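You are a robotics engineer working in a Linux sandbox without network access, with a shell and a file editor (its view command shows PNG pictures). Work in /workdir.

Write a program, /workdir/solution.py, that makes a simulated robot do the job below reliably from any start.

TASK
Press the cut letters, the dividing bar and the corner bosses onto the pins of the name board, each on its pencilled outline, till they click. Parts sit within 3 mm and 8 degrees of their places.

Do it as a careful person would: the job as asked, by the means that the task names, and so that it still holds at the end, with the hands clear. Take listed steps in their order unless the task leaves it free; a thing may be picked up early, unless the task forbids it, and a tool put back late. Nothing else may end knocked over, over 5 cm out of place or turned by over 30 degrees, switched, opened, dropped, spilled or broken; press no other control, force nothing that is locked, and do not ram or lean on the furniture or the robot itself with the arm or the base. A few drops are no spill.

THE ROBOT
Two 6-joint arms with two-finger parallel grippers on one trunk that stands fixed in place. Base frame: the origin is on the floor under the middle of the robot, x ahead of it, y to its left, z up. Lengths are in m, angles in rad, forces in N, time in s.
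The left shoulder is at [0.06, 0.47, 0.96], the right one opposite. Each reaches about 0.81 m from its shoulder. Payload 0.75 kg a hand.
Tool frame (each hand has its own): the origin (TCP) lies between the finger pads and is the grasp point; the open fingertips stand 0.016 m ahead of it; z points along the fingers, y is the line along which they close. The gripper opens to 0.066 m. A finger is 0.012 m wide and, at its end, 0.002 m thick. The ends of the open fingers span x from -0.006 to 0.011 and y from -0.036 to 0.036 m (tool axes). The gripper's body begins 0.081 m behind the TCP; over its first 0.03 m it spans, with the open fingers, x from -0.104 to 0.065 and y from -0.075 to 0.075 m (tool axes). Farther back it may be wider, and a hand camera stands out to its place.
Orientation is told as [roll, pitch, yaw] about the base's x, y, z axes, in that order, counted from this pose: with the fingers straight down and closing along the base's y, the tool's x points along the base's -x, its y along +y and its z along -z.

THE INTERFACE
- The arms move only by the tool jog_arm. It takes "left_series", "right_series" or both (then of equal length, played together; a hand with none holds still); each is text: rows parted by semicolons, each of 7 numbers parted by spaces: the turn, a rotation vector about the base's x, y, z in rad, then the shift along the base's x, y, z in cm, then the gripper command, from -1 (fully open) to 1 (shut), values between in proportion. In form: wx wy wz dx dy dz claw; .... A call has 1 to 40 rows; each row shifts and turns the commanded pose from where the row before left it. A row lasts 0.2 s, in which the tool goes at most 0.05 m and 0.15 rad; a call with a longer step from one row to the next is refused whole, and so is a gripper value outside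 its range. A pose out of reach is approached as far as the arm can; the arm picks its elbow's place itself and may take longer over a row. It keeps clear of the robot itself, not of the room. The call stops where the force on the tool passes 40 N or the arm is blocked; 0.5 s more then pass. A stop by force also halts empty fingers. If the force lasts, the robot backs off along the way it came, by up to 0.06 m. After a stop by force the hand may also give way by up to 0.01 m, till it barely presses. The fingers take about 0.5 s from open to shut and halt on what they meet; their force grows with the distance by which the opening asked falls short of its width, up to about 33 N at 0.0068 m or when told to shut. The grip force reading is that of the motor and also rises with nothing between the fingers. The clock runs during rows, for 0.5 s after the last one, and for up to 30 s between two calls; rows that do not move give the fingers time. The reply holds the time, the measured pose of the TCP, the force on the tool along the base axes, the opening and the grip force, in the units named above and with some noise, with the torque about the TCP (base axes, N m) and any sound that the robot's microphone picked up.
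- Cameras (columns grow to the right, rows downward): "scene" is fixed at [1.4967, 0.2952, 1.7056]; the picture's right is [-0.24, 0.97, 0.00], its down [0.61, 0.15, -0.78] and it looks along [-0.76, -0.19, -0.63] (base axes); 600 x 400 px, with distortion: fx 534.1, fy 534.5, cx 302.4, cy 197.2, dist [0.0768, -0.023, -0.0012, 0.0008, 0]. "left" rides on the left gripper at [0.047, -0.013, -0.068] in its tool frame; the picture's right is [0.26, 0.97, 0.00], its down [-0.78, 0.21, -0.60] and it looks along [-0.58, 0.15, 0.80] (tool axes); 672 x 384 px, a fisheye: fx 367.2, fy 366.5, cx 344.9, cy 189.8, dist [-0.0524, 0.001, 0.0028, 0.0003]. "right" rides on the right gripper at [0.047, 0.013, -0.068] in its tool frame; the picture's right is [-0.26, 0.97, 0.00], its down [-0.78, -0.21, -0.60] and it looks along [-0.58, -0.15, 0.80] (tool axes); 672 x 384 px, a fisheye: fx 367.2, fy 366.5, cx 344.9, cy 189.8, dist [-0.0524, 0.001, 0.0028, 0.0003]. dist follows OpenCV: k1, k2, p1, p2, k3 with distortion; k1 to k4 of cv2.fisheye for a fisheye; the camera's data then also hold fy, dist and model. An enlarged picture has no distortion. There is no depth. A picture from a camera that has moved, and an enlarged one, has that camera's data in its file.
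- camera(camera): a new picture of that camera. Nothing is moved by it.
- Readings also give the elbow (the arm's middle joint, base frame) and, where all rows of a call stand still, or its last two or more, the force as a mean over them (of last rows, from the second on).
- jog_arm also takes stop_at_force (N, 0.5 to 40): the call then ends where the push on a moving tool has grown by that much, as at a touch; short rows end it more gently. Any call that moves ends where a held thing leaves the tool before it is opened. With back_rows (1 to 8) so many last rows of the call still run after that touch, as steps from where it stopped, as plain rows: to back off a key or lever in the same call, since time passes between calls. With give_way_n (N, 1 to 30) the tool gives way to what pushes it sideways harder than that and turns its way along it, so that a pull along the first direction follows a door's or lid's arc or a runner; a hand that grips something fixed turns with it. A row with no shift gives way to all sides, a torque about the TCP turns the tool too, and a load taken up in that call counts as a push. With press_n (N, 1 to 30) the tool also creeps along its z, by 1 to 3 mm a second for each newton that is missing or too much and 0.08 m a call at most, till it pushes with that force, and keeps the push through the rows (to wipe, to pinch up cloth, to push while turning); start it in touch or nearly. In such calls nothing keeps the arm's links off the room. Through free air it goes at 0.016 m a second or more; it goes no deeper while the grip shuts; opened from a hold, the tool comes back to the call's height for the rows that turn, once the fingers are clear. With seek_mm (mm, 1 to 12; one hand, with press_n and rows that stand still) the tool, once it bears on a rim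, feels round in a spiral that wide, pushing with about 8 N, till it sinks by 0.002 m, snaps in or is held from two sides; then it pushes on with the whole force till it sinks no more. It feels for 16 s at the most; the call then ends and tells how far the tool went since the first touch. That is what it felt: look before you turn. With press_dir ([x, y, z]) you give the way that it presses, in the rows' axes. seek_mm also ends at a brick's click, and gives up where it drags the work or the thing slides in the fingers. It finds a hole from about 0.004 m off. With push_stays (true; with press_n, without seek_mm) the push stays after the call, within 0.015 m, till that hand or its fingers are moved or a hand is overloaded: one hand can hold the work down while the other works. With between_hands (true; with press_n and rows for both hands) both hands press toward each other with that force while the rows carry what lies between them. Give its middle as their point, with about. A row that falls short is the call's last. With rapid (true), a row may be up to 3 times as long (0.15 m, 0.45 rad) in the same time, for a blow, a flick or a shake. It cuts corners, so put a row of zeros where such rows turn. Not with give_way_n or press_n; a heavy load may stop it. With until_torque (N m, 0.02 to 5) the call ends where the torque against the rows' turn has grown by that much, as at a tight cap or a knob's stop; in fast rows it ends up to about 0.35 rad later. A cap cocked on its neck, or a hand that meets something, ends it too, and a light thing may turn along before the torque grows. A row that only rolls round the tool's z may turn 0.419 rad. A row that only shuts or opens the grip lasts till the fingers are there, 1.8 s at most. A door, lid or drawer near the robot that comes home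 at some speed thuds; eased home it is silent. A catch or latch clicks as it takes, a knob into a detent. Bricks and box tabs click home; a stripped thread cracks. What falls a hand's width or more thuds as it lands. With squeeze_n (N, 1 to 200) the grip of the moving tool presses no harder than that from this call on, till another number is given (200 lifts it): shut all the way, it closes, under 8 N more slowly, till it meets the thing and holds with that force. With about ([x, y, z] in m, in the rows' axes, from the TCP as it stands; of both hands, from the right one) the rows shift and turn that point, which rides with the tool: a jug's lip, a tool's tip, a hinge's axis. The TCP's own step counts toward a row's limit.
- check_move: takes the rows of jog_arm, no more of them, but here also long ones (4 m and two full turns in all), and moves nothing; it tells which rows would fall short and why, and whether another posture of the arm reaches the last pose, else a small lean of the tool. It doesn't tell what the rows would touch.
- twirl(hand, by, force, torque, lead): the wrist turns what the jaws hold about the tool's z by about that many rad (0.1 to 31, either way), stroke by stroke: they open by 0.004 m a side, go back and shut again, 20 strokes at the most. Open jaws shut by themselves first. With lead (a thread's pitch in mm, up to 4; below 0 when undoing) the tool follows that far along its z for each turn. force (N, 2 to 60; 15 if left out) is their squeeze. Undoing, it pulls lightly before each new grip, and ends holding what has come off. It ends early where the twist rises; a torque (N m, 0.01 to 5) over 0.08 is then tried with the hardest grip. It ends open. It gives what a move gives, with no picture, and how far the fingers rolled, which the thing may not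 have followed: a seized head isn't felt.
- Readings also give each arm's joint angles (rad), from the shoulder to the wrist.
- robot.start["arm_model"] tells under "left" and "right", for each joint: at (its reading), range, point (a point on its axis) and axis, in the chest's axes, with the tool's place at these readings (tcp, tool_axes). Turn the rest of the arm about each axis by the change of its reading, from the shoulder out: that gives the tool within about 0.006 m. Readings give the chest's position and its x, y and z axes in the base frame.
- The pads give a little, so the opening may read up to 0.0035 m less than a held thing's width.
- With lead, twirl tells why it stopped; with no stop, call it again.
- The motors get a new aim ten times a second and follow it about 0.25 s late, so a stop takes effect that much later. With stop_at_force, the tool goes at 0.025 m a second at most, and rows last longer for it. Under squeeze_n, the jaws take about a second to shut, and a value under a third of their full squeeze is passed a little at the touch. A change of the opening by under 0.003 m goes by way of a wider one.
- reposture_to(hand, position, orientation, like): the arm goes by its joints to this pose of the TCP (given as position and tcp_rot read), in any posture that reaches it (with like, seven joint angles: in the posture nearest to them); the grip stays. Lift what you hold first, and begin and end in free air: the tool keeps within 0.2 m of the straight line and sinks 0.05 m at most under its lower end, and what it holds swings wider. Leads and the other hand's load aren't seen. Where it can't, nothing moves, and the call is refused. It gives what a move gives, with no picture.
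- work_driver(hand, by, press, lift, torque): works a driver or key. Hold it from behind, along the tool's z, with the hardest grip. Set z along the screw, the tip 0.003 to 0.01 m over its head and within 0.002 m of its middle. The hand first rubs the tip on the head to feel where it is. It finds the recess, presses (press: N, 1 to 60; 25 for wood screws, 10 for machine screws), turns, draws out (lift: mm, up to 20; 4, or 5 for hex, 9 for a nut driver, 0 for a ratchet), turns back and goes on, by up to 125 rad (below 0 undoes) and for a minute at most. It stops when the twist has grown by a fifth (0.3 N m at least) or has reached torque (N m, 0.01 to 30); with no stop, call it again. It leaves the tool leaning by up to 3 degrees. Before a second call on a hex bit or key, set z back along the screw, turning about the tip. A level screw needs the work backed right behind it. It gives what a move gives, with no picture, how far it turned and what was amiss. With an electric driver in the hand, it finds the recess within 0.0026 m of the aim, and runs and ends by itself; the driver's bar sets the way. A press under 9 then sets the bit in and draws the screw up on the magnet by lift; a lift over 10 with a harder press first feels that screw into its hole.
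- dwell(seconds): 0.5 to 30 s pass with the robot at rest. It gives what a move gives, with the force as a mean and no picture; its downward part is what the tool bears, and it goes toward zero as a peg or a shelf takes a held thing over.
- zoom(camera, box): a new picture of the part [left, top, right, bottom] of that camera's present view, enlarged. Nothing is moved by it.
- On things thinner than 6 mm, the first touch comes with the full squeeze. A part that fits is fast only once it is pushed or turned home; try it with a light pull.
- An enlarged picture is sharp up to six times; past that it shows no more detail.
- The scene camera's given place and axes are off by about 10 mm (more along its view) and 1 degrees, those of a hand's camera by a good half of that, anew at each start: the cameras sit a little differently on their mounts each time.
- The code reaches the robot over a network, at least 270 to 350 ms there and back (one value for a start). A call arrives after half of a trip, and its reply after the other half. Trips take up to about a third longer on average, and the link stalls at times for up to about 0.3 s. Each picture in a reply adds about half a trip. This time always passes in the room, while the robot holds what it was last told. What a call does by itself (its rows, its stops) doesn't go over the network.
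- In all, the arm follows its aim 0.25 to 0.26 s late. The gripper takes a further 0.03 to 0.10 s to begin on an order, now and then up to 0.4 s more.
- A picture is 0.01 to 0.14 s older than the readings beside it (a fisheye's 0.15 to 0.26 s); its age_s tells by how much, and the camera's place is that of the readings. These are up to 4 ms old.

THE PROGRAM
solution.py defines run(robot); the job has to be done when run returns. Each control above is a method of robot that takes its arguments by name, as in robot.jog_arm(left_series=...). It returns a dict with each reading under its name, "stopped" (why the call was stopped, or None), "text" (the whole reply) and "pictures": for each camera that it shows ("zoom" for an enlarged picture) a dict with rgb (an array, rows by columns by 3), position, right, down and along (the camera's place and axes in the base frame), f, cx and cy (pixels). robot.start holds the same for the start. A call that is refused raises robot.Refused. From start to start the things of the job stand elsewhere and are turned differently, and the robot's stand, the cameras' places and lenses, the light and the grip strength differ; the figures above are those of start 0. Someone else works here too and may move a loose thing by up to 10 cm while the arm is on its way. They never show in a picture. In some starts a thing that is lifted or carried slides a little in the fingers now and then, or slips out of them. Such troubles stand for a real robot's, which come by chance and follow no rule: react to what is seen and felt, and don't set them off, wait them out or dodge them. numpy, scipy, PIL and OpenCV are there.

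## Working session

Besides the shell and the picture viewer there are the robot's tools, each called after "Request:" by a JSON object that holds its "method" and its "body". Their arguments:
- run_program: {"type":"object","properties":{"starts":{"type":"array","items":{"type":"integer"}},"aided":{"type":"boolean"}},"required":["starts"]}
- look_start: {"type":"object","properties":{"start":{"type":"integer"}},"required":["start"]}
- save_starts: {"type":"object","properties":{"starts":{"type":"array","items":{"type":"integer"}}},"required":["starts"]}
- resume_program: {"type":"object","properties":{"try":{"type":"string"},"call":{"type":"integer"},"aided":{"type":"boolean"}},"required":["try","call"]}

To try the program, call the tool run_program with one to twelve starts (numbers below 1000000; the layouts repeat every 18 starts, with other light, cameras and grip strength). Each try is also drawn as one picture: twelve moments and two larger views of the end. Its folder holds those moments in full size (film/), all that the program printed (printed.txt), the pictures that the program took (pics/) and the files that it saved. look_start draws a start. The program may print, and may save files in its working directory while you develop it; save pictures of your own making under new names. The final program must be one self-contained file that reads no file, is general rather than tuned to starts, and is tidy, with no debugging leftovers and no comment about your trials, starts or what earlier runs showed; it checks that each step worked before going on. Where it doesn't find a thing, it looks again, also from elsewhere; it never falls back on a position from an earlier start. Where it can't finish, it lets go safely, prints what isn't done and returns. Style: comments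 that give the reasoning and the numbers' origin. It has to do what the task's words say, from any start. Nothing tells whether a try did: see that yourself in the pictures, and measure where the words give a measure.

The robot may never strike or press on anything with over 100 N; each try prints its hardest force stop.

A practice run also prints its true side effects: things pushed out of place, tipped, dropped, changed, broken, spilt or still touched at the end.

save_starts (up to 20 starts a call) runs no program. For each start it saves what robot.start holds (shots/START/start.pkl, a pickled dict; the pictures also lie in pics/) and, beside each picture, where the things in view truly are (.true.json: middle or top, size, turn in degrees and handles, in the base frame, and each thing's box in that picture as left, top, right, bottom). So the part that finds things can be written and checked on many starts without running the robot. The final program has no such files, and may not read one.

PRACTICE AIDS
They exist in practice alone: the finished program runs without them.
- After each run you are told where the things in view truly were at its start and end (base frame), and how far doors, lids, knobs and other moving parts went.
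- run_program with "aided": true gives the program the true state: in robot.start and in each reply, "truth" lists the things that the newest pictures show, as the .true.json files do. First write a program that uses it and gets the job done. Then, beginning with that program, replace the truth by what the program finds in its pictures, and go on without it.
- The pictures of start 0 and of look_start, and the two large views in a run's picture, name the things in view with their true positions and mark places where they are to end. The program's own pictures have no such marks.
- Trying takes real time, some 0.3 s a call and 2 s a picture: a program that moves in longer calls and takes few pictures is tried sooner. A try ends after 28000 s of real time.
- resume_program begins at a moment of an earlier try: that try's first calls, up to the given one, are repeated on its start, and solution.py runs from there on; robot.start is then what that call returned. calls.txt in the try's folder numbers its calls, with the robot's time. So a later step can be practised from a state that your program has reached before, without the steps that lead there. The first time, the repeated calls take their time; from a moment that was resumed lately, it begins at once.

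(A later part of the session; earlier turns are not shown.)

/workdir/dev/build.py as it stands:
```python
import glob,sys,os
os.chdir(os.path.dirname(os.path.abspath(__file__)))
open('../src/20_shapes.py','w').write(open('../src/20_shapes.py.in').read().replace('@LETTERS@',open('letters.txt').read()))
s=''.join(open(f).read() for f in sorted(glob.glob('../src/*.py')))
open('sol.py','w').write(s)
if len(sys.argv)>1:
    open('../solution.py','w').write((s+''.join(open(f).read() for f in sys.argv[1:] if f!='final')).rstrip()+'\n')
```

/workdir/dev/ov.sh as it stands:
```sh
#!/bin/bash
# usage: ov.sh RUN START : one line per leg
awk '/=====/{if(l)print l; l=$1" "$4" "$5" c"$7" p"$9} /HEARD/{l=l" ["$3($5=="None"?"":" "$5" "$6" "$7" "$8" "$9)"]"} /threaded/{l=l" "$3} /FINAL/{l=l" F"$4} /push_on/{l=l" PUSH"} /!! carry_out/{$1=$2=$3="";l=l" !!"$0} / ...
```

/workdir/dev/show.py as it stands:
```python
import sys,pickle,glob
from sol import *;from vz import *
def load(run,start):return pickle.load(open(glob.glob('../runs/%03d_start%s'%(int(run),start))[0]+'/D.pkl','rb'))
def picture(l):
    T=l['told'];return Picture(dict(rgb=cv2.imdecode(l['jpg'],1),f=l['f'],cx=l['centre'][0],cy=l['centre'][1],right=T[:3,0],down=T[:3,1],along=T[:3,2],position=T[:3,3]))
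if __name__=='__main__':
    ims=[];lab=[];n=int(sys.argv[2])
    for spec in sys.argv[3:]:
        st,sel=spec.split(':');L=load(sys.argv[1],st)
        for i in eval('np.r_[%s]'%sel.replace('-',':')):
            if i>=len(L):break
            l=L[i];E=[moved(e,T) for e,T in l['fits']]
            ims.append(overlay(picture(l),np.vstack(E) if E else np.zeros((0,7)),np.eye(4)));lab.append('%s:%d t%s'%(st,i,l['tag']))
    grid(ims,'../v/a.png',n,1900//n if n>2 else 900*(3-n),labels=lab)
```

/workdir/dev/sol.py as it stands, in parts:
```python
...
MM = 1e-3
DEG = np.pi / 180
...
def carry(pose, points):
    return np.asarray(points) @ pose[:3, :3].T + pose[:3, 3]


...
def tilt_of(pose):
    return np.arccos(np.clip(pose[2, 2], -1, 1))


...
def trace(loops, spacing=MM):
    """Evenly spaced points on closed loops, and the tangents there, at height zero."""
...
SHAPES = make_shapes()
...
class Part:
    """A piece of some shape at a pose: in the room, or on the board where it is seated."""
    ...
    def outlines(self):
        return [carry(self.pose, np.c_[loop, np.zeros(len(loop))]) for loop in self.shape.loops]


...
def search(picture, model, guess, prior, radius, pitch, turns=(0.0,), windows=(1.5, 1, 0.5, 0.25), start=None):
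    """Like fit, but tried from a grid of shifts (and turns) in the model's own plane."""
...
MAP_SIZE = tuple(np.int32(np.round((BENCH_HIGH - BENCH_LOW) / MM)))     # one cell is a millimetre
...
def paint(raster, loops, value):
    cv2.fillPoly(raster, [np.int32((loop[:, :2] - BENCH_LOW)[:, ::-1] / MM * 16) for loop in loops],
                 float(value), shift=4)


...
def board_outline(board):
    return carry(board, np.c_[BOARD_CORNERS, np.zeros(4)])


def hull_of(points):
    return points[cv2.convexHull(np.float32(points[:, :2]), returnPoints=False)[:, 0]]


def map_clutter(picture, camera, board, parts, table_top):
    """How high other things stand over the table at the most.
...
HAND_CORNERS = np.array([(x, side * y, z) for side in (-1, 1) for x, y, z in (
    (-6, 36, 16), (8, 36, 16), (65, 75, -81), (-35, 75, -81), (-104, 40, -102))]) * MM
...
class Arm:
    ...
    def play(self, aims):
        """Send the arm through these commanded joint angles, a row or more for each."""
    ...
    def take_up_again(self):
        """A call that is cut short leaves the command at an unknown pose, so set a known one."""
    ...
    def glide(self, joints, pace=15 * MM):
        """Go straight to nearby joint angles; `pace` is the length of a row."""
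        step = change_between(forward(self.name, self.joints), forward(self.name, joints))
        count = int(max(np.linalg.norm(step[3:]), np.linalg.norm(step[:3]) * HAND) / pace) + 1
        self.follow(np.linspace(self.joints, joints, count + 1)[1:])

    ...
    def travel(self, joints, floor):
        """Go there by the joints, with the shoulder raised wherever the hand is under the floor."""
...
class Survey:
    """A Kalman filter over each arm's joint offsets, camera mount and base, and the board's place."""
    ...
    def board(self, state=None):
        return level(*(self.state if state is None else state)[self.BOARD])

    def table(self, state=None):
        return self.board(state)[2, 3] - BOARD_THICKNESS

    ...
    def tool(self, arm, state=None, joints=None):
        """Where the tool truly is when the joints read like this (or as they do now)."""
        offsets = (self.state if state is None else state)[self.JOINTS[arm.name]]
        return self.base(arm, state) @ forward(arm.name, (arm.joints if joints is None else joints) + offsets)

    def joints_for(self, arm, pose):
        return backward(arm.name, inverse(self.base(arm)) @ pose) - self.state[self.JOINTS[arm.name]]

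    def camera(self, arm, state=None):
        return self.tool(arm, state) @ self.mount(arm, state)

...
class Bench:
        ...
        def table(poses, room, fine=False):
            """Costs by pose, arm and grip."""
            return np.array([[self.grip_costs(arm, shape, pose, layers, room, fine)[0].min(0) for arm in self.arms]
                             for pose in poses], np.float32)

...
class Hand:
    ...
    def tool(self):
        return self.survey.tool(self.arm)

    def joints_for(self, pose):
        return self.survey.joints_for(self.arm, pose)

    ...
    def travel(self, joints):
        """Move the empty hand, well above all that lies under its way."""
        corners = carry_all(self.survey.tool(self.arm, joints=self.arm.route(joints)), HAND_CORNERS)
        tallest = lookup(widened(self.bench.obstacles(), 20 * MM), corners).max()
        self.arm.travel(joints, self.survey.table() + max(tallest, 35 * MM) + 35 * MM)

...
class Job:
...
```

Request:
{"method": "run_program", "body": {"starts": [43,42,46,40,1008,1027]}}

```text
start 43: the program ran to its end; ended at 1434 s after 919 calls; force stops 0; side effects: none; picture: runs/023_start43/film.png
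truly, at the start (base frame, m): name board middle [0.503, 0.079, 0.75], turned 94.0 degrees; cut letter middle [0.478, -0.21, 0.746], turned -84.0 degrees; cut letter middle [0.471, 0.515, 0.746], turned 7.0 degrees; cut letter middle [0.548, -0.216, 0.746], turned -79.0 degrees; cut letter middle [0.55, -0.135, 0.746], turned -86.0 degrees; cut letter middle [0.664, -0.098, 0.746], turned -17.0 degrees; cut letter middle [0.424, 0.372, 0.746], turned -63.0 degrees; cut letter middle [0.525, 0.38, 0.746], turned -169.0 degrees; cut letter middle [0.652, 0.346, 0.746], turned -77.0 degrees; dividing bar middle [0.488, -0.332, 0.746], turned -138.0 degrees; corner boss middle [0.451, -0.129, 0.748], turned -23.0 degrees; corner boss middle [0.627, -0.271, 0.748], turned -103.0 degrees; corner boss middle [0.522, 0.29, 0.748], turned -76.0 degrees; corner boss middle [0.552, 0.46, 0.748], turned 103.0 degrees; set square middle [0.693, 0.276, 0.741], turned 102.0 degrees; clip jaw middle [0.67, 0.437, 0.754], turned to -0.0 degrees (shut 0.0, open 40.0)
truly, at the end (base frame, m): name board middle [0.469, 0.063, 0.75], turned 92.0 degrees; cut letter middle [0.432, -0.019, 0.758], turned 93.0 degrees; cut letter middle [0.422, 0.045, 0.758], turned 92.0 degrees; cut letter middle [0.431, 0.097, 0.758], turned -88.0 degrees; cut letter middle [0.419, 0.148, 0.758], turned 92.0 degrees; cut letter middle [0.519, -0.036, 0.758], turned 92.0 degrees; cut letter middle [0.525, 0.024, 0.758], turned 91.0 degrees; cut letter middle [0.514, 0.103, 0.758], turned 92.0 degrees; cut letter middle [0.522, 0.175, 0.758], turned -89.0 degrees; dividing bar middle [0.469, 0.063, 0.758], turned 92.0 degrees; corner boss middle [0.394, -0.085, 0.761], turned -16.0 degrees; corner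 boss middle [0.553, -0.08, 0.761], turned -80.0 degrees; corner boss middle [0.544, 0.212, 0.761], turned -100.0 degrees; corner boss middle [0.384, 0.207, 0.761], turned 74.0 degrees
truly, parts that move: clip jaw turns from 0 (shut) to 40 (open) degrees: -0 at the start, -0 to -0 on the way, -0 at the end
Trying again: the left camera shows no na where it was.
All 13 parts are pressed on.
sim 1434 real 1258

start 42: the program ran to its end; ended at 1411 s after 896 calls; force stops 0; side effects: none; picture: runs/023_start42/film.png
truly, at the start (base frame, m): name board middle [0.513, 0.095, 0.75], turned -86.0 degrees; cut letter middle [0.449, -0.121, 0.746], turned -69.0 degrees; cut letter middle [0.693, 0.274, 0.748], turned -173.0 degrees; cut letter middle [0.64, -0.348, 0.746], turned 109.0 degrees; cut letter middle [0.652, -0.115, 0.746], turned -5.0 degrees; cut letter middle [0.422, -0.39, 0.746], turned 19.0 degrees; cut letter middle [0.42, 0.396, 0.746], turned 174.0 degrees; cut letter middle [0.509, 0.331, 0.746], turned 87.0 degrees; cut letter middle [0.537, 0.511, 0.746], turned -62.0 degrees; dividing bar middle [0.515, -0.285, 0.746], turned 0.0 degrees; corner boss middle [0.536, -0.115, 0.748], turned 11.0 degrees; corner boss middle [0.652, -0.187, 0.748], turned -89.0 degrees; corner boss middle [0.691, 0.374, 0.748], turned -154.0 degrees; corner boss middle [0.608, 0.369, 0.748], turned -89.0 degrees
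truly, at the end (base frame, m): name board middle [0.488, 0.112, 0.75], turned -85.0 degrees; cut letter middle [0.52, 0.196, 0.758], turned -85.0 degrees; cut letter middle [0.533, 0.133, 0.758], turned -85.0 degrees; cut letter middle [0.527, 0.08, 0.758], turned 94.0 degrees; cut letter middle [0.542, 0.03, 0.758], turned -85.0 degrees; cut letter middle [0.432, 0.208, 0.758], turned -85.0 degrees; cut letter middle [0.43, 0.148, 0.758], turned -85.0 degrees; cut letter middle [0.444, 0.07, 0.758], turned -85.0 degrees; cut letter middle [0.44, -0.002, 0.758], turned -86.0 degrees; dividing bar middle [0.488, 0.112, 0.758], turned -85.0 degrees; corner boss middle [0.42, -0.04, 0.761], turned 16.0 degrees; corner boss middle [0.58, -0.027, 0.761], turned -75.0 degrees; corner boss middle [0.555, 0.264, 0.761], turned -165.0 degrees; corner boss middle [0.396, 0.251, 0.761], turned -139.0 degrees
truly, parts that move: clip jaw turns from 0 (shut) to 40 (open) degrees: -0 at the start, -0 to -0 on the way, -0 at the end
All 13 parts are pressed on.
sim 1410 real 1208

start 46: the program ran to its end; ended at 1901 s after 1019 calls; force stops 5, the hardest at 40 N; side effects: none; picture: runs/023_start46/film.png
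truly, at the start (base frame, m): name board middle [0.451, 0.17, 0.75], turned -93.0 degrees; cut letter middle [0.54, -0.31, 0.746], turned 149.0 degrees; cut letter middle [0.525, 0.56, 0.746], turned -177.0 degrees; cut letter middle [0.47, -0.13, 0.746], turned 79.0 degrees; cut letter middle [0.486, -0.055, 0.746], turned -83.0 degrees; cut letter middle [0.629, 0.035, 0.746], turned 115.0 degrees; cut letter middle [0.624, 0.329, 0.747], turned -142.0 degrees; cut letter middle [0.585, 0.404, 0.746], turned 2.0 degrees; cut letter middle [0.408, 0.427, 0.746], turned -11.0 degrees; dividing bar middle [0.47, -0.239, 0.746], turned -3.0 degrees; corner boss middle [0.569, -0.101, 0.748], turned 59.0 degrees; corner boss middle [0.394, -0.042, 0.748], turned 106.0 degrees; corner boss middle [0.384, 0.512, 0.748], turned -74.0 degrees; corner boss middle [0.458, 0.467, 0.748], turned -114.0 degrees; clip jaw middle [0.62, 0.487, 0.754], turned to -0.0 degrees (shut 0.0, open 40.0); binder clip middle [0.625, 0.485, 0.748], turned 160.0 degrees
truly, at the end (base frame, m): name board middle [0.446, 0.17, 0.75], turned -93.0 degrees; cut letter middle [0.49, 0.249, 0.758], turned -93.0 degrees; cut letter middle [0.494, 0.184, 0.758], turned -93.0 degrees; cut letter middle [0.382, 0.064, 0.758], turned 87.0 degrees; cut letter middle [0.488, 0.081, 0.758], turned -94.0 degrees; cut letter middle [0.628, 0.044, 0.746], turned 95.0 degrees; cut letter middle [0.394, 0.214, 0.758], turned -93.0 degrees; cut letter middle [0.397, 0.134, 0.758], turned -93.0 degrees; cut letter middle [0.48, 0.133, 0.758], turned 86.0 degrees; dividing bar middle [0.446, 0.17, 0.758], turned -94.0 degrees; corner boss middle [0.517, 0.019, 0.761], turned 72.0 degrees; corner boss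 middle [0.357, 0.029, 0.761], turned 117.0 degrees; corner boss middle [0.375, 0.32, 0.761], turned -107.0 degrees; corner boss middle [0.534, 0.311, 0.761], turned -162.0 degrees
truly, parts that move: clip jaw turns from 0 (shut) to 40 (open) degrees: -0 at the start, -0 to -0 on the way, -0 at the end
Trying again: the left arm stopped: stopped in row 7 (left hand): the held thing left the tool; the commanded pose is now the measured one.
Trying again: the left arm stopped: stopped in row 5 (left hand): the force on the tool passed its limit at 40 N (the readings are from after the stop); the commanded pose is now the measured one.
Trying again: the left arm stopped: stopped in row 3 (left hand): the force on the tool passed its limit at 40 N (the readings are from after the stop); the commanded pose is now the measured one.
Trying again: the left arm stopped: stopped in row 3 (left hand): the force on the tool passed its limit at 40 N (the readings are from after the stop); the commanded pose is now the measured one.
Trying again: the left arm stopped: stopped in row 5 (left hand): the force on the tool passed its limit at 40 N (the readings are from after the stop); the commanded pose is now the measured one.
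Trying again: the left arm stopped: stopped in row 4 (left hand): the force on the tool passed its limit at 40 N (the readings are from after the stop); the commanded pose is now the measured one.
Not pressed on: ni.
sim 1901 real 1653

start 40: the program ran to its end; ended at 1638 s after 988 calls; force stops 0; side effects: none; picture: runs/023_start40/film.png
truly, at the start (base frame, m): name board middle [0.577, 0.097, 0.75], turned -94.0 degrees; cut letter middle [0.607, -0.245, 0.746], turned -113.0 degrees; cut letter middle [0.609, 0.46, 0.746], turned -153.0 degrees; cut letter middle [0.64, -0.139, 0.746], turned -167.0 degrees; cut letter middle [0.48, -0.144, 0.746], turned 61.0 degrees; cut letter middle [0.691, -0.328, 0.746], turned 80.0 degrees; cut letter middle [0.695, 0.336, 0.746], turned 97.0 degrees; cut letter middle [0.609, 0.348, 0.746], turned -78.0 degrees; cut letter middle [0.533, 0.316, 0.746], turned -108.0 degrees; dividing bar middle [0.477, -0.349, 0.746], turned 83.0 degrees; corner boss middle [0.617, -0.316, 0.748], turned 51.0 degrees; corner boss middle [0.548, -0.178, 0.748], turned -97.0 degrees; corner boss middle [0.485, 0.393, 0.748], turned 87.0 degrees; corner boss middle [0.467, 0.355, 0.748], turned -99.0 degrees
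truly, at the end (base frame, m): name board middle [0.554, 0.079, 0.75], turned -94.0 degrees; cut letter middle [0.599, 0.157, 0.758], turned -94.0 degrees; cut letter middle [0.602, 0.093, 0.758], turned -94.0 degrees; cut letter middle [0.489, -0.026, 0.758], turned -93.0 degrees; cut letter middle [0.594, -0.01, 0.758], turned -94.0 degrees; cut letter middle [0.514, 0.183, 0.758], turned -94.0 degrees; cut letter middle [0.502, 0.124, 0.758], turned -94.0 degrees; cut letter middle [0.504, 0.044, 0.758], turned -94.0 degrees; cut letter middle [0.588, 0.042, 0.758], turned -95.0 degrees; dividing bar middle [0.554, 0.079, 0.758], turned 86.0 degrees; corner boss middle [0.623, -0.073, 0.761], turned 81.0 degrees; corner boss middle [0.463, -0.061, 0.761], turned -83.0 degrees; corner boss middle [0.645, 0.219, 0.761], turned 78.0 degrees; corner boss middle [0.485, 0.231, 0.761], turned -98.0 degrees
truly, parts that move: clip jaw turns from 0 (shut) to 40 (open) degrees: -0 at the start, -0 to -0 on the way, -0 at the end
Trying again: the left camera shows no boss where it was.
All 13 parts are pressed on.
sim 1638 real 1383

start 1008: the program ran to its end; ended at 1364 s after 835 calls; force stops 0; side effects: none; picture: runs/023_start1008/film.png
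truly, at the start (base frame, m): name board middle [0.557, 0.036, 0.75], turned -90.0 degrees; cut letter middle [0.716, -0.356, 0.746], turned 5.0 degrees; cut letter middle [0.532, 0.263, 0.746], turned -163.0 degrees; cut letter middle [0.725, -0.198, 0.746], turned -67.0 degrees; cut letter middle [0.612, -0.195, 0.746], turned -147.0 degrees; cut letter middle [0.622, -0.328, 0.746], turned -179.0 degrees; cut letter middle [0.623, 0.477, 0.746], turned -13.0 degrees; cut letter middle [0.612, 0.268, 0.746], turned -93.0 degrees; cut letter middle [0.564, 0.374, 0.746], turned -154.0 degrees; dividing bar middle [0.477, -0.326, 0.746], turned 81.0 degrees; corner boss middle [0.5, -0.157, 0.748], turned 83.0 degrees; corner boss middle [0.564, -0.336, 0.748], turned -151.0 degrees; corner boss middle [0.647, 0.398, 0.748], turned -154.0 degrees; corner boss middle [0.682, 0.17, 0.748], turned -7.0 degrees
truly, at the end (base frame, m): name board middle [0.528, 0.051, 0.75], turned -90.0 degrees; cut letter middle [0.568, 0.132, 0.758], turned -91.0 degrees; cut letter middle [0.575, 0.068, 0.758], turned -91.0 degrees; cut letter middle [0.564, 0.016, 0.758], turned -91.0 degrees; cut letter middle [0.574, -0.036, 0.758], turned -90.0 degrees; cut letter middle [0.481, 0.152, 0.758], turned -90.0 degrees; cut letter middle [0.474, 0.092, 0.758], turned -90.0 degrees; cut letter middle [0.481, 0.013, 0.758], turned -91.0 degrees; cut letter middle [0.47, -0.058, 0.758], turned 89.0 degrees; dividing bar middle [0.528, 0.051, 0.758], turned 90.0 degrees; corner boss middle [0.607, -0.096, 0.761], turned 71.0 degrees; corner boss middle [0.447, -0.095, 0.761], turned -117.0 degrees; corner boss middle [0.449, 0.197, 0.761], turned 156.0 degrees; corner boss middle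 [0.609, 0.196, 0.761], turned -29.0 degrees
truly, parts that move: clip jaw turns from 0 (shut) to 40 (open) degrees: -0 at the start, -0 to -0 on the way, -0 at the end
All 13 parts are pressed on.
sim 1363 real 1176

start 1027: the program ran to its end; ended at 1534 s after 925 calls; force stops 0; side effects: none; picture: runs/023_start1027/film.png
truly, at the start (base frame, m): name board middle [0.564, 0.143, 0.75], turned -89.0 degrees; cut letter middle [0.554, -0.292, 0.746], turned -121.0 degrees; cut letter middle [0.423, 0.479, 0.746], turned -84.0 degrees; cut letter middle [0.464, -0.268, 0.746], turned 107.0 degrees; cut letter middle [0.53, -0.084, 0.746], turned -94.0 degrees; cut letter middle [0.624, -0.086, 0.746], turned 116.0 degrees; cut letter middle [0.51, 0.53, 0.746], turned 179.0 degrees; cut letter middle [0.656, 0.37, 0.746], turned 83.0 degrees; cut letter middle [0.504, 0.347, 0.746], turned 155.0 degrees; dividing bar middle [0.517, -0.193, 0.746], turned -11.0 degrees; corner boss middle [0.43, -0.125, 0.748], turned 133.0 degrees; corner boss middle [0.425, 0.007, 0.748], turned -59.0 degrees; corner boss middle [0.596, 0.457, 0.748], turned 73.0 degrees; corner boss middle [0.442, 0.553, 0.748], turned -22.0 degrees; set square middle [0.693, 0.326, 0.741], turned 102.0 degrees
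truly, at the end (base frame, m): name board middle [0.541, 0.124, 0.75], turned -88.0 degrees; cut letter middle [0.577, 0.207, 0.758], turned -88.0 degrees; cut letter middle [0.587, 0.143, 0.758], turned -88.0 degrees; cut letter middle [0.579, 0.091, 0.758], turned 92.0 degrees; cut letter middle [0.591, 0.04, 0.758], turned -88.0 degrees; cut letter middle [0.49, 0.223, 0.758], turned -88.0 degrees; cut letter middle [0.485, 0.163, 0.758], turned -88.0 degrees; cut letter middle [0.495, 0.084, 0.758], turned -88.0 degrees; cut letter middle [0.487, 0.013, 0.758], turned -87.0 degrees; dividing bar middle [0.541, 0.124, 0.758], turned -88.0 degrees; corner boss middle [0.466, -0.025, 0.761], turned 151.0 degrees; corner boss middle [0.626, -0.019, 0.761], turned -99.0 degrees; corner boss middle [0.616, 0.273, 0.761], turned 69.0 degrees; corner boss middle [0.456, 0.267, 0.761], turned -56.0 degrees
truly, parts that move: clip jaw turns from 0 (shut) to 40 (open) degrees: -0 at the start, -0 to -0 on the way, -0 at the end
All 13 parts are pressed on.
sim 1534 real 1254
```

```bash
cd /workdir; for s in 43 42 46 40 1008 1027; do echo == $s; dev/ov.sh 23 $s | sed 's/ slid//; s/True \[snap\]/ok/' | cut -c1-110 | tr '\n' '|'; echo; done; grep -c pop runs/023*/trace.txt
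```

```text
== 43
114 right o c5.7 p2 ok F0.39|236 right da c8.1 pNone|285 left da c1.3 p3 ok F0.24|374 left o c0.3 p7 ok F0.22|447 left ya c0.4 p6 ok F0.17|537 left na c0.8 p1 !!   the left camera shows no na where it was|554 right aa c0.9 p0 ok F0.45|673 left na c1.1 p1 ok F0.09|764 right ni c7.4 pNone|812 right ni c1.1 p4 ok F0.23|904 left la c2.7 p5 ok F0.44|992 right bar c3.2 p8 ok F0.30|1089 left boss c0.1 p10 ok F0.23|1166 right boss c0.2 p9 ok F0.28|1245 left boss c0.2 p12 ok F0.12|1325 right boss c0.3 p11 ok F0.19|
== 42
114 right ni c7.3 pNone|183 left ni c0.9 p4 ok F0.09|269 left o c0.2 p7 ok F0.30|346 right o c5.8 pNone|391 left la c0.3 p5 ok F0.34|466 left o c0.6 p2 ok F0.50|533 left ya c0.8 p6 ok F0.04|613 left aa c1.8 p0 ok F0.34|678 left na c2.8 p1 ok F0.14|759 right da c7.4 pNone|823 left da c1.8 p3 ok F0.09|901 right bar c5.7 pNone|942 left bar c0.5 p8 ok F0.12|1055 left boss c0.1 p11 ok F0.15|1132 right boss c0.2 p12 ok F0.21|1208 left boss c0.2 p9 ok F0.16|1283 right boss c2.3 p10 ok F0.13|
== 46
112 right aa c6.2 pNone|192 left o c0.1 p2 ok F0.24|285 right o c0.3 p7 ok F0.53|377 left la c0.6 p5 ok F0.40|454 left ya c0.5 p6 ok F0.05|537 left aa c0.8 p0 ok F0.20|612 left da c1.2 p3 ok F0.26|715 left na c1.4 p1 ok F0.23|793 left ni c2.8 p4 [None stopped in row 7 (left] !!   the left arm stopped: stopped in row 7 (left hand): the|842 left ni c5.0 p4 [None stopped in row 5 (left] !!   the left arm stopped: stopped in row 5 (left hand): the|898 left ni c6.0 p4 [None stopped in row 3 (left] !!   the left arm stopped: stopped in row 3 (left hand): the|1104 left ni c8.0 p4 [None stopped in row 3 (left] !!   the left arm stopped: stopped in row 3 (left hand): th|1165 left ni c8.9 p4 [None stopped in row 5 (left] !!   the left arm stopped: stopped in row 5 (left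 hand): th|1225 left ni c9.7 p4 [None stopped in row 4 (left] !!   the left arm stopped: stopped in row 4 (left hand): th|1423 right bar c5.5 pNone|1486 left bar c0.3 p8 ok F0.19|1590 left boss c0.1 p11 ok F0.24|1648 left boss c0.1 p9 ok F0.24|1728 left boss c0.2 p12 ok F0.25|1799 right boss c1.6 p10 ok F0.24|
== 40
118 right ni c7.8 pNone|192 left ni c1.1 p4 ok F0.21|276 right aa c8.1 pNone|325 left aa c1.8 p0 ok F0.26|403 right da c10.1 pNone|459 left ya c0.7 p6 ok F0.16|556 right o c0.8 p7 ok F0.59|662 left o c1.2 p2 ok F0.40|754 left la c5.5 pNone|808 left la c0.4 p5 ok F0.23|876 left na c7.8 pNone|917 left na c2.4 p1 ok F0.10|1004 left da c11.4 pNone|1046 left da c5.8 p3 ok F0.11|1138 right bar c8.7 pNone|1179 left bar c3.5 p8 ok F0.35|1277 left boss c0.1 p11 ok F0.25|1348 right boss c0.2 p12 [snap] True F0.17|1423 left boss c0.3 p9 !!   the left camera shows no boss where it was|1449 left boss c1.3 p9 ok F0.09|1528 right boss c3.1 p10 ok F0.19|
== 1008
114 right ni c7.4 pNone|181 left ni c0.8 p4 ok F0.16|286 right aa c8.1 pNone|350 left aa c1.1 p0 ok F0.33|446 left la c0.5 p5 ok F0.18|521 left ya c0.6 p6 ok F0.20|590 left o c2.0 p7 ok F0.67|672 right da c2.7 p3 ok F0.21|753 left na c2.8 p1 ok F0.16|837 right o c54.9 pNone|887 left o c2.5 p2 ok F0.55|959 right bar c7.3 p8 ok F0.17|1051 right boss c0.2 p12 ok F0.29|1118 left boss c0.2 p11 ok F0.01|1197 left boss c0.4 p9 ok F0.20|1279 right boss c1.3 p10 ok F0.16|
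== 1027
114 right ni c7.0 pNone|185 right aa c6.6 pNone|235 left o c0.2 p7 ok F0.12|317 right o c6.9 pNone|365 left la c0.3 p5 ok F0.17|445 left o c0.7 p2 ok F0.27|529 left aa c1.2 p0 ok F0.28|611 left ya c6.4 pNone|645 left ya c0.5 p6 ok F0.03|740 left na c1.8 p1 ok F0.14|812 left ni c2.5 p4 ok F0.15|892 right da c9.0 pNone|942 left da c3.7 p3 ok F0.27|1034 right bar c5.5 pNone|1083 left bar c0.3 p8 ok F0.41|1206 left boss c0.1 p11 ok F0.18|1270 right boss c0.2 p12 [snap] True F0.13|1358 left boss c0.2 p9 ok F0.14|1439 right boss c7.6 p10 ok F0.15|
runs/023_start1008/trace.txt:0
runs/023_start1027/trace.txt:0
runs/023_start40/trace.txt:0
runs/023_start42/trace.txt:0
runs/023_start43/trace.txt:0
runs/023_start46/trace.txt:0
```

```bash
cd /workdir; grep -n "===== left ni" -A22 runs/023_start46/trace.txt | cut -c1-200 | grep -v "^--" | head -75
```

```text
576:  793  carry_out ===== left ni cost 2.8 place 4 from [625.53  35.52 742.66] to [-101.   -47.5    0. ] lean 39 real 716
577-  793   approach 
578-  808      pic 47
579-  808       search [2, 6] 0.82 262 [-0.01  0.39 -0.53 -0.82  0.93  0.97]
580-  808   take 
581-  814      settled 3 [ 1.03  1.01 -1.13] sag [ 1. 22. 14. -0. -4. -1.] F [-1.   0.1 -2.2]
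582-  817      settled 2 [1.36 1.09 2.3 ] sag [ 1. 23.  4.  0.  6.  2.] F [ 4.1 -2.5  1.9]
583-  820      settled 2 [ 0.73 -0.24  1.81] sag [  3.  24.   4. -12.   6.  16.] F [ 4.2 -2.5 -4.4]
584-  822     opening 50.6 of 51.6 held-grip [ 0.03 -0.39 -0.    0.58  0.05  0.31]
585-  822   carry_to 
586-  825      HEARD None STOP stopped in row 7 (left hand): the held thing left the tool; the commanded pose is now the measured one
587-  826    !! carry_to the left arm stopped: stopped in row 7 (left hand): the held thing left the tool; the commanded pose is now the measured one
588-  826   !! carry_out the left arm stopped: stopped in row 7 (left hand): the held thing left the tool; the commanded pose is now the measured one
589-  826  put_back 
590-  826   release 
591-  829  scene 
592-  842  take_stock 
593-  842   look_around 
594-  842    stock [('boss', 455, 469, 743, 0), ('boss', 382, 514, 743, 0), ('boss', 390, -40, 743, 0), ('ni', 625, 44, 742, 95), ('boss', 565, -100, 743, 0), ('bar', 468, -240, 742, 175)] missing [] 
595-  842    pic 48
596:  842  carry_out ===== left ni cost 5.0 place 4 from [625.12  44.17 742.23] to [-101.   -47.5    0. ] lean 39 real 768
597-  842   approach 
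598-  874      pic 49
599-  874       search [2, 6] 0.81 257 [-0.09  0.2  -0.5  -1.27  0.48  2.08]
600-  874   take 
601-  880      settled 3 [ -7.21   4.36 -31.84] sag [ -1. -38.  23.   6. -10. -10.] F [-21.2  11.4  10.5]
602-  882      HEARD None STOP stopped in row 5 (left hand): the force on the tool passed its limit at 40 N (the readings are from after the stop); the commanded pose is now the measured one
603-  884    !! take the left arm stopped: stopped in row 5 (left hand): the force on the tool passed its limit at 40 N (the readings are from after the stop); the commanded pose is now the measured o
604-  884   !! carry_out the left arm stopped: stopped in row 5 (left hand): the force on the tool passed its limit at 40 N (the readings are from after the stop); the commanded pose is now the measur
605-  884  put_back 
606-  884   release 
607-  886  scene 
608-  898  take_stock 
609-  898   look_around 
610-  898    stock [('boss', 455, 469, 743, 0), ('boss', 382, 514, 743, 0), ('boss', 390, -40, 743, 0), ('bar', 467, -241, 741, 177), ('ni', 625, 44, 742, 95), ('boss', 565, -100, 743, 0)] missing [] 
611-  898    pic 50
612:  898  carry_out ===== left ni cost 6.0 place 4 from [625.16  44.1  742.19] to [-101.   -47.5    0. ] lean 39 real 825
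613-  898   approach 
614-  937      pic 51
615-  937       search [2, 6] 0.82 260 [ 0.1   0.21 -0.58 -1.11  0.29  1.4 ]
616-  937   take 
617-  943      HEARD None STOP stopped in row 3 (left hand): the force on the tool passed its limit at 40 N (the readings are from after the stop); the commanded pose is now the measured one
618-  944    !! take the left arm stopped: stopped in row 3 (left hand): the force on the tool passed its limit at 40 N (the readings are from after the stop); the commanded pose is now the measured o
619-  944   !! carry_out the left arm stopped: stopped in row 3 (left hand): the force on the tool passed its limit at 40 N (the readings are from after the stop); the commanded pose is now the measur
620-  944  put_back 
621-  944   release 
622-  947  measure_all 
623-  947   scene 
624-  958   calibrate 
625-  968      pic 52
626-  968       search [5] 0.98 164 [-0.33 -0.31  0.22  1.93  0.78 -9.83]
627-  968       search [5] 0.98 164 [-0.33 -0.31  0.22  1.93  0.78 -9.83]
628-  968       search [5] 0.98 164 [-0.33 -0.31  0.22  1.93  0.78 -9.83]
629-  968       fit [0, 1, 2, 6] 0.09 160 [-8.69  4.68  0.03  1.52  2.11 -7.69]
630-  968       search [0, 1, 2, 6] 0.76 1258 [ -1.19  -3.73  -0.64   8.89 -10.09   0.7 ]
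631-  968       fit [0, 1, 2, 6] 0.76 1258 [ -1.19  -3.73  -0.64   8.89 -10.09   0.7 ]
632-  983      pic 53
633-  983       search [5] 0.95 151 [-0.01 -0.01  0.05 -0.23  0.06  0.35]
634-  983       search [5] 0.95 151 [-0.01 -0.01  0.05 -0.23  0.06  0.35]
683: 1104  carry_out ===== left ni cost 8.0 place 4 from [623.05  47.38 741.89] to [-101.   -47.5    0. ] lean 39 real 989
684- 1104   approach 
685- 1146      pic 62
686- 1146       search [2, 6] 0.78 248 [-0.29  0.57 -0.62  3.91  0.14  2.32]
687- 1146   take 
688- 1150      HEARD None STOP stopped in row 3 (left hand): the force on the tool passed its limit at 40 N (the readings are from after the stop); the commanded pose is now the measured one
689- 1152    !! take the left arm stopped: stopped in row 3 (left hand): the force on the tool passed its limit at 40 N (the readings are from after the stop); the commanded pose is now the measured o
690- 1152   !! carry_out the left arm stopped: stopped in row 3 (left hand): the force on the tool passed its limit at 40 N (the readings are from after the stop); the commanded pose is now the measur
691- 1152  put_back 
692- 1152   release 
693- 1155  scene 
694- 1165  take_stock 
695- 1165   look_around 
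696- 1165    stock [('boss', 449, 470, 742, 0), ('boss', 375, 515, 742, 0), ('boss', 565, -98, 742, 0), ('boss', 389, -40, 742, 0), ('ni', 623, 47, 742, 95), ('bar', 471, -240, 740, 174)] missing [] b
697- 1165    pic 63
698: 1165  carry_out ===== left ni cost 8.9 place 4 from [623.43  46.89 741.5 ] to [-101.   -47.5    0. ] lean 39 real 1050
```

```bash
cd /workdir/dev; python3 show.py 23 2 46:47,49,48; python3 - <<'E'
from PIL import Image
import sys;sys.path.insert(0,'.')
from show import *
L=load(23,46);l=L[48];p=picture(l);cam=l['camera'];board=l['board']
parts=[Part(SHAPES[n],board@q) for n,q in l['seated']]
for (e,T),n in zip(l['fits'],['boss','boss','boss','ni','boss','bar']):parts.append(Part(SHAPES[n],cam@T))
top=np.zeros(MAP_SIZE,np.float32);paint(top,[hull_of(np.vstack([board_outline(board)]+[q.outlines()[0] for q in parts]))],1)
H=map_clutter(p,cam,board,parts,top)
im=np.dstack([H*2000,top*80,H*0]).clip(0,255).astype(np.uint8)
for q in parts:
    m=np.zeros(MAP_SIZE,np.float32);paint(m,q.outlines()[:1],1);im[m>0]=255
W=Image.open('../v/a.png').convert('RGB');W.paste(Image.fromarray(im[:,400:1300]),(900,900));W.crop((0,0,1800,1650)).save('../v/a.png')
print(np.round(H[460:620:8,760:920:8]*1e3).astype(int))
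print(L[49]['joints'],L[47]['joints'])
E
ls ../runs/023_start46/film
```

```text
[[ 0  0  0  0  0  0  0  0  0  0  0  0  0  0  0  0  0  0  0  0]
 [ 0  0  0  0  0  0  0  0  0  0  0  0  0  0  0  0  0  0  0  0]
 [ 0  0  0  0  0  0  0  0  0  0  0  0  0  0  0  0  0  0  0  0]
 [ 0  0  0  0  0  0  0  0  0  0  0  0  0  0  0  0  0  0  0  0]
 [ 0  0  0  0  0  0  0  0  0  0  0  0  0  0  0  0  0  0  0  0]
 [ 0  0  0  0  0  0  0  0  0  0  0  0  0  0  0  0  0  0  0  0]
 [ 0  0  0  0  0  0  0  0  0  0  0  0  0  0  0  0  0  0  0  0]
 [ 0  0  0  0  0  0  0  0  0  0  0  0  0  0  0  0  0  0  0  0]
 [ 0  0  0  0  0  0  0  0  0  0  0  0  0  0  0  0  0  0  0  0]
 [ 0  0  0  0  0  0  0  0  0  0  0  0  0  0  0  0  0  0  0  0]
 [ 0  0  0  0  0  0  0  0  0  0  0  0  0  0  0  0  0  0 30 36]
 [ 0  0  0  0  0  0  0  0  0  0  0  0  0  0  0  0  0 24 30 30]
 [ 0  0  0  0  0  0  0  0  0  0  0  0  0  0  0  0 18 24 24 48]
 [ 0  0  0  0  0  0  0  0  0  0  0  0  0  0  0 12 12 18 42 48]
 [ 0  0  0  0  0  0  0  0  0  0  0  0  0  0  0  6 12 36 42 42]
 [ 0  0  0  0  0  0  0  0  0  0  0  0  0  0  0  6 30 36 36 36]
 [ 0  0  0  0  0  0  0  0  0  0  0  0  0  0  0 24 24 30 30 12]
 [ 0  0  0  0  0  0  0  0  0  0  0  0  0  0 18 18 24 24  6 12]
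 [ 0  0  0  0  0  0  0  0  0  0  0  0  0  6 12 18 18  0  0  6]
 [ 0  0  0  0  0  0  0  0  0  0  0  0  0  6 12 12  0  0  0  0]]
[0.50218487 1.1651123  0.68535568 0.67496202 0.7707153  2.06137754] [0.54103548 1.0817306  0.81619201 0.57458853 0.60080856 2.28180654]
00_0s.png
01_68s.png
02_118s.png
03_234s.png
04_365s.png
05_569s.png
06_782s.png
07_959s.png
08_1164s.png
09_1352s.png
10_1583s.png
11_1901s.png
```

View /workdir/v/a.png

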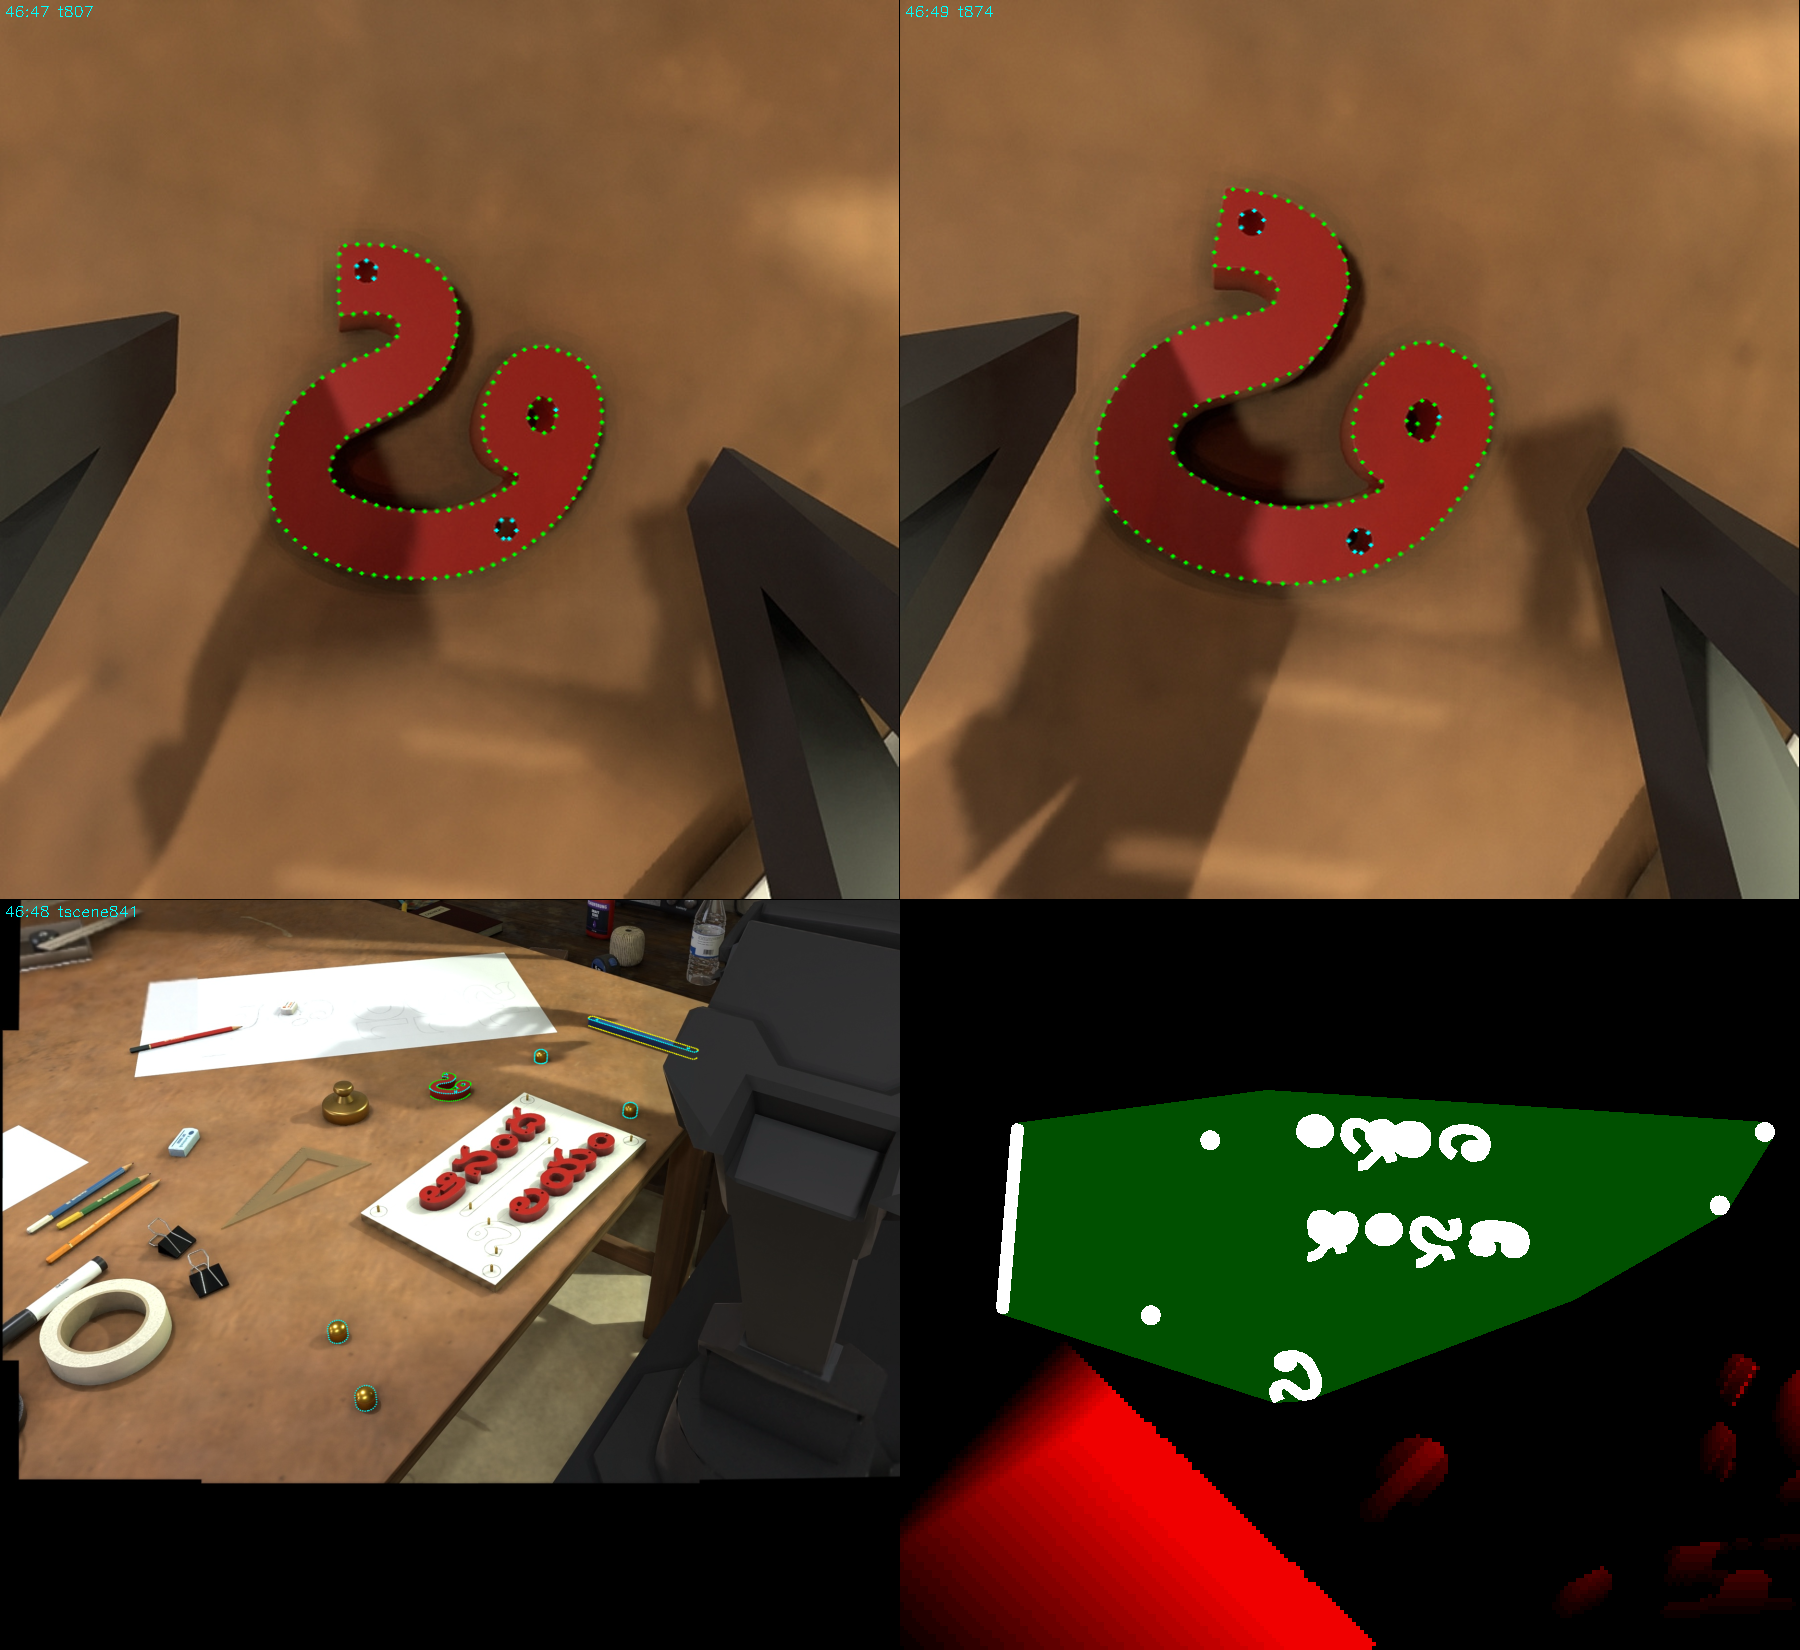

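```bash
cd /workdir/dev; python3 - <<'E'
import sys;sys.path.insert(0,'.')
from show import *
np.set_printoptions(suppress=True,precision=3,linewidth=200)
d=pickle.load(open('../shots/1000/start.pkl','rb'))
print([j['range'] for j in d['arm_model']['left']['joints']] if 'joints' in d['arm_model']['left'] else d['arm_model']['left'])
L=load(23,46)
class Ar:name='left'
for i in (47,49,51,62):
    l=L[i];sv=Survey(None);sv.state=l['state'];T=sv.tool(Ar,joints=l['joints']);part=l['camera']@l['fits'][0][1]
    print(i,l['joints'],'tool',T[:3,3],'lean',180-tilt_of(T)/DEG,'part',part[:3,3],'offs',l['state'][:6])
    for h in (.035,.018):
        G=T.copy();G[2,3]=sv.table()+h;print('   ',h,sv.joints_for(Ar,G))
    print('  corners',carry(T,HAND_CORNERS)[[4,9]])
E
sed -n 698,740p ../runs/023_start46/trace.txt | grep -i "settled\|stop\|====" | cut -c1-170; grep -n "^[0-9]* 8[678][0-9]\.[0-9] s" ../runs/023_start46/calls.txt
python3 - <<'E'
import glob,re
import numpy as np
q=[]
for f in glob.glob('/workdir/runs/0[12]*/trace.txt'):
    for l in open(f):
        m=re.search(r' q \[(.*)\]',l)
        if m:q.append([float(x) for x in m.group(1).split()])
q=np.array(q);print(q[np.argsort(-q[:,1])[:8]])
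E
```

```text
{'at': [0.56549, 0.09303, 0.0, 1.55177, -0.00105, 1.50762, 0.56444], 'range': [[-3.05433, 3.05433], [-1.81514, 1.22173], [0.0, 0.0], [0.03491, 3.10669], [-3.05433, 3.05433], [-1.8326, 2.19911], [-3.05433, 3.05433]], 'point': [[0.06, 0.47, -0.048], [0.06, 0.47, 0.0], [0.06, 0.47, 0.0], [0.1336, 0.4233, 0.2932], [0.302, 0.3164, 0.2784], [0.3862, 0.263, 0.271], [0.3853, 0.2637, 0.1663]], 'axis': [[0.0, 0.0, -1.0], [0.5358, 0.8443, 0.0], [0.0, 0.0, 0.0], [0.5358, 0.8443, 0.0], [-0.842, 0.5344, 0.0739], [0.5359, 0.8443, 0.001], [0.0086, -0.0066, 0.9999]], 'slides': [False, False, False, False, False, False, False], 'tcp': [0.3846, 0.2643, 0.0713], 'tool_axes': [[-1.0, 0.0003, 0.0078], [0.0004, 1.0, 0.0066], [-0.0078, 0.0066, -0.9999]]}
47 [0.541 1.082 0.816 0.575 0.601 2.282] tool [0.62  0.048 0.798] lean 39.09582747854512 part [0.625 0.034 0.744] offs [ 0.028 -0.005  0.009 -0.096  0.061  0.096]
    0.035 [0.541 1.119 0.809 0.593 0.574 2.259]
    0.018 [0.542 1.154 0.797 0.609 0.553 2.24 ]
  corners [[0.581 0.193 0.812]
 [0.512 0.152 0.811]]
49 [0.502 1.165 0.685 0.675 0.771 2.061] tool [0.617 0.053 0.785] lean 38.12027508193461 part [0.625 0.043 0.744] offs [ 0.028 -0.005  0.009 -0.096  0.061  0.096]
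    0.035 [0.502 1.178 0.682 0.68  0.763 2.055]
    0.018 [0.502 1.214 0.668 0.691 0.745 2.038]
  corners [[0.605 0.203 0.801]
 [0.53  0.175 0.801]]
51 [0.509 1.167 0.67  0.67  0.781 2.069] tool [0.615 0.049 0.788] lean 38.17465062967085 part [0.625 0.043 0.744] offs [ 0.028 -0.005  0.008 -0.096  0.061  0.096]
    0.035 [0.509 1.186 0.665 0.677 0.77  2.059]
    0.018 [0.509 1.222 0.651 0.688 0.752 2.044]
  corners [[0.604 0.199 0.803]
 [0.529 0.172 0.804]]
62 [0.511 1.154 0.602 0.656 0.81  2.099] tool [0.622 0.05  0.821] lean 40.40427025841285 part [0.623 0.051 0.744] offs [ 0.015 -0.008  0.013 -0.096  0.06   0.094]
    0.035 [0.511 1.233 0.591 0.688 0.753 2.05 ]
    0.018 [0.511 1.271 0.572 0.699 0.737 2.036]
  corners [[0.608 0.2   0.832]
 [0.533 0.172 0.831]]
 1165  carry_out ===== left ni cost 8.9 place 4 from [623.43  46.89 741.5 ] to [-101.   -47.5    0. ] lean 39 real 1050
 1210      HEARD None STOP stopped in row 5 (left hand): the force on the tool passed its limit at 40 N (the readings are from after the stop); the commanded pose is now 
 1211    !! take the left arm stopped: stopped in row 5 (left hand): the force on the tool passed its limit at 40 N (the readings are from after the stop); the commanded 
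 1211   !! carry_out the left arm stopped: stopped in row 5 (left hand): the force on the tool passed its limit at 40 N (the readings are from after the stop); the comman
 1225  carry_out ===== left ni cost 9.7 place 4 from [623.56  46.73 741.39] to [-101.   -47.5    0. ] lean 39 real 1107
 1266      HEARD None STOP stopped in row 4 (left hand): the force on the tool passed its limit at 40 N (the readings are from after the stop); the commanded pose is now 
 1267    !! take the left arm stopped: stopped in row 4 (left hand): the force on the tool passed its limit at 40 N (the readings are from after the stop); the commanded 
 1267   !! carry_out the left arm stopped: stopped in row 4 (left hand): the force on the tool passed its limit at 40 N (the readings are from after the stop); the comman
514:514 872.0 s jog_arm
515:515 874.1 s jog_arm
516:516 874.4 s zoom
517:517 876.9 s jog_arm
518:518 878.8 s jog_arm
519:519 880.5 s jog_arm
520:520 882.3 s jog_arm
521:521 883.5 s reposture_to
522:522 884.5 s jog_arm
523:523 886.4 s jog_arm
[[ 0.62  1.17  0.71  0.27  0.59  2.81]
 [ 0.62  1.16  0.73  0.27  0.59  2.8 ]
 [ 0.92  1.16  0.74  0.34  0.63  2.55]
 [ 0.9   1.15  0.75 -0.4   0.67 -2.38]
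 [ 0.62  1.15  0.74  0.26  0.57  2.82]
 [ 0.92  1.15  0.74  0.34  0.64  2.54]
 [ 0.62  1.15  0.72  0.26  0.6   2.81]
 [ 0.65  1.14  0.78  0.63  0.9   1.8 ]]
```

```bash
cd /workdir/dev; cat > x_probe.py <<'E'

def run(robot):
    np.set_printoptions(suppress=True, linewidth=220, precision=3)
    job = Job(robot)
    for arm in job.hands:
        arm.take_up_again(); arm.travel(arm.parked, arm.told[2, 3] - 30 * MM)
    arm = job.bench.arms[0]
    def show(tag): print(tag, 'q', arm.joints, 'lag', np.round((arm.joints - arm.aim) * 1e3), 'z %.3f' % arm.told[2, 3], 'F', arm.force, [k for k in arm.reply if 'reach' in k])
    for base in ([0.502, 1.10, 0.682, 0.68, 0.763, 2.055], [-0.2, 1.10, 0.60, 0.68, 0.763, 2.055][:0] or [0.95, 1.1, 0.55, 0.68, 0.763, 2.055]):
        q = np.array(base)
        arm.travel(q, 0.82); show('there')
        try:
            for s in np.arange(1.12, 1.225, 0.012):
                q[1] = s
                arm.play([q - arm.sag + (0, 0.02, 0, 0, 0, 0)]); show('%.3f' % s)
        except Trouble as e:
            print(e); show('stop')
        robot.camera(camera='scene')
        q[1] = 0.95; arm.glide(q)
E
python3 build.py x_probe.py
```

```text
(no output)
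```

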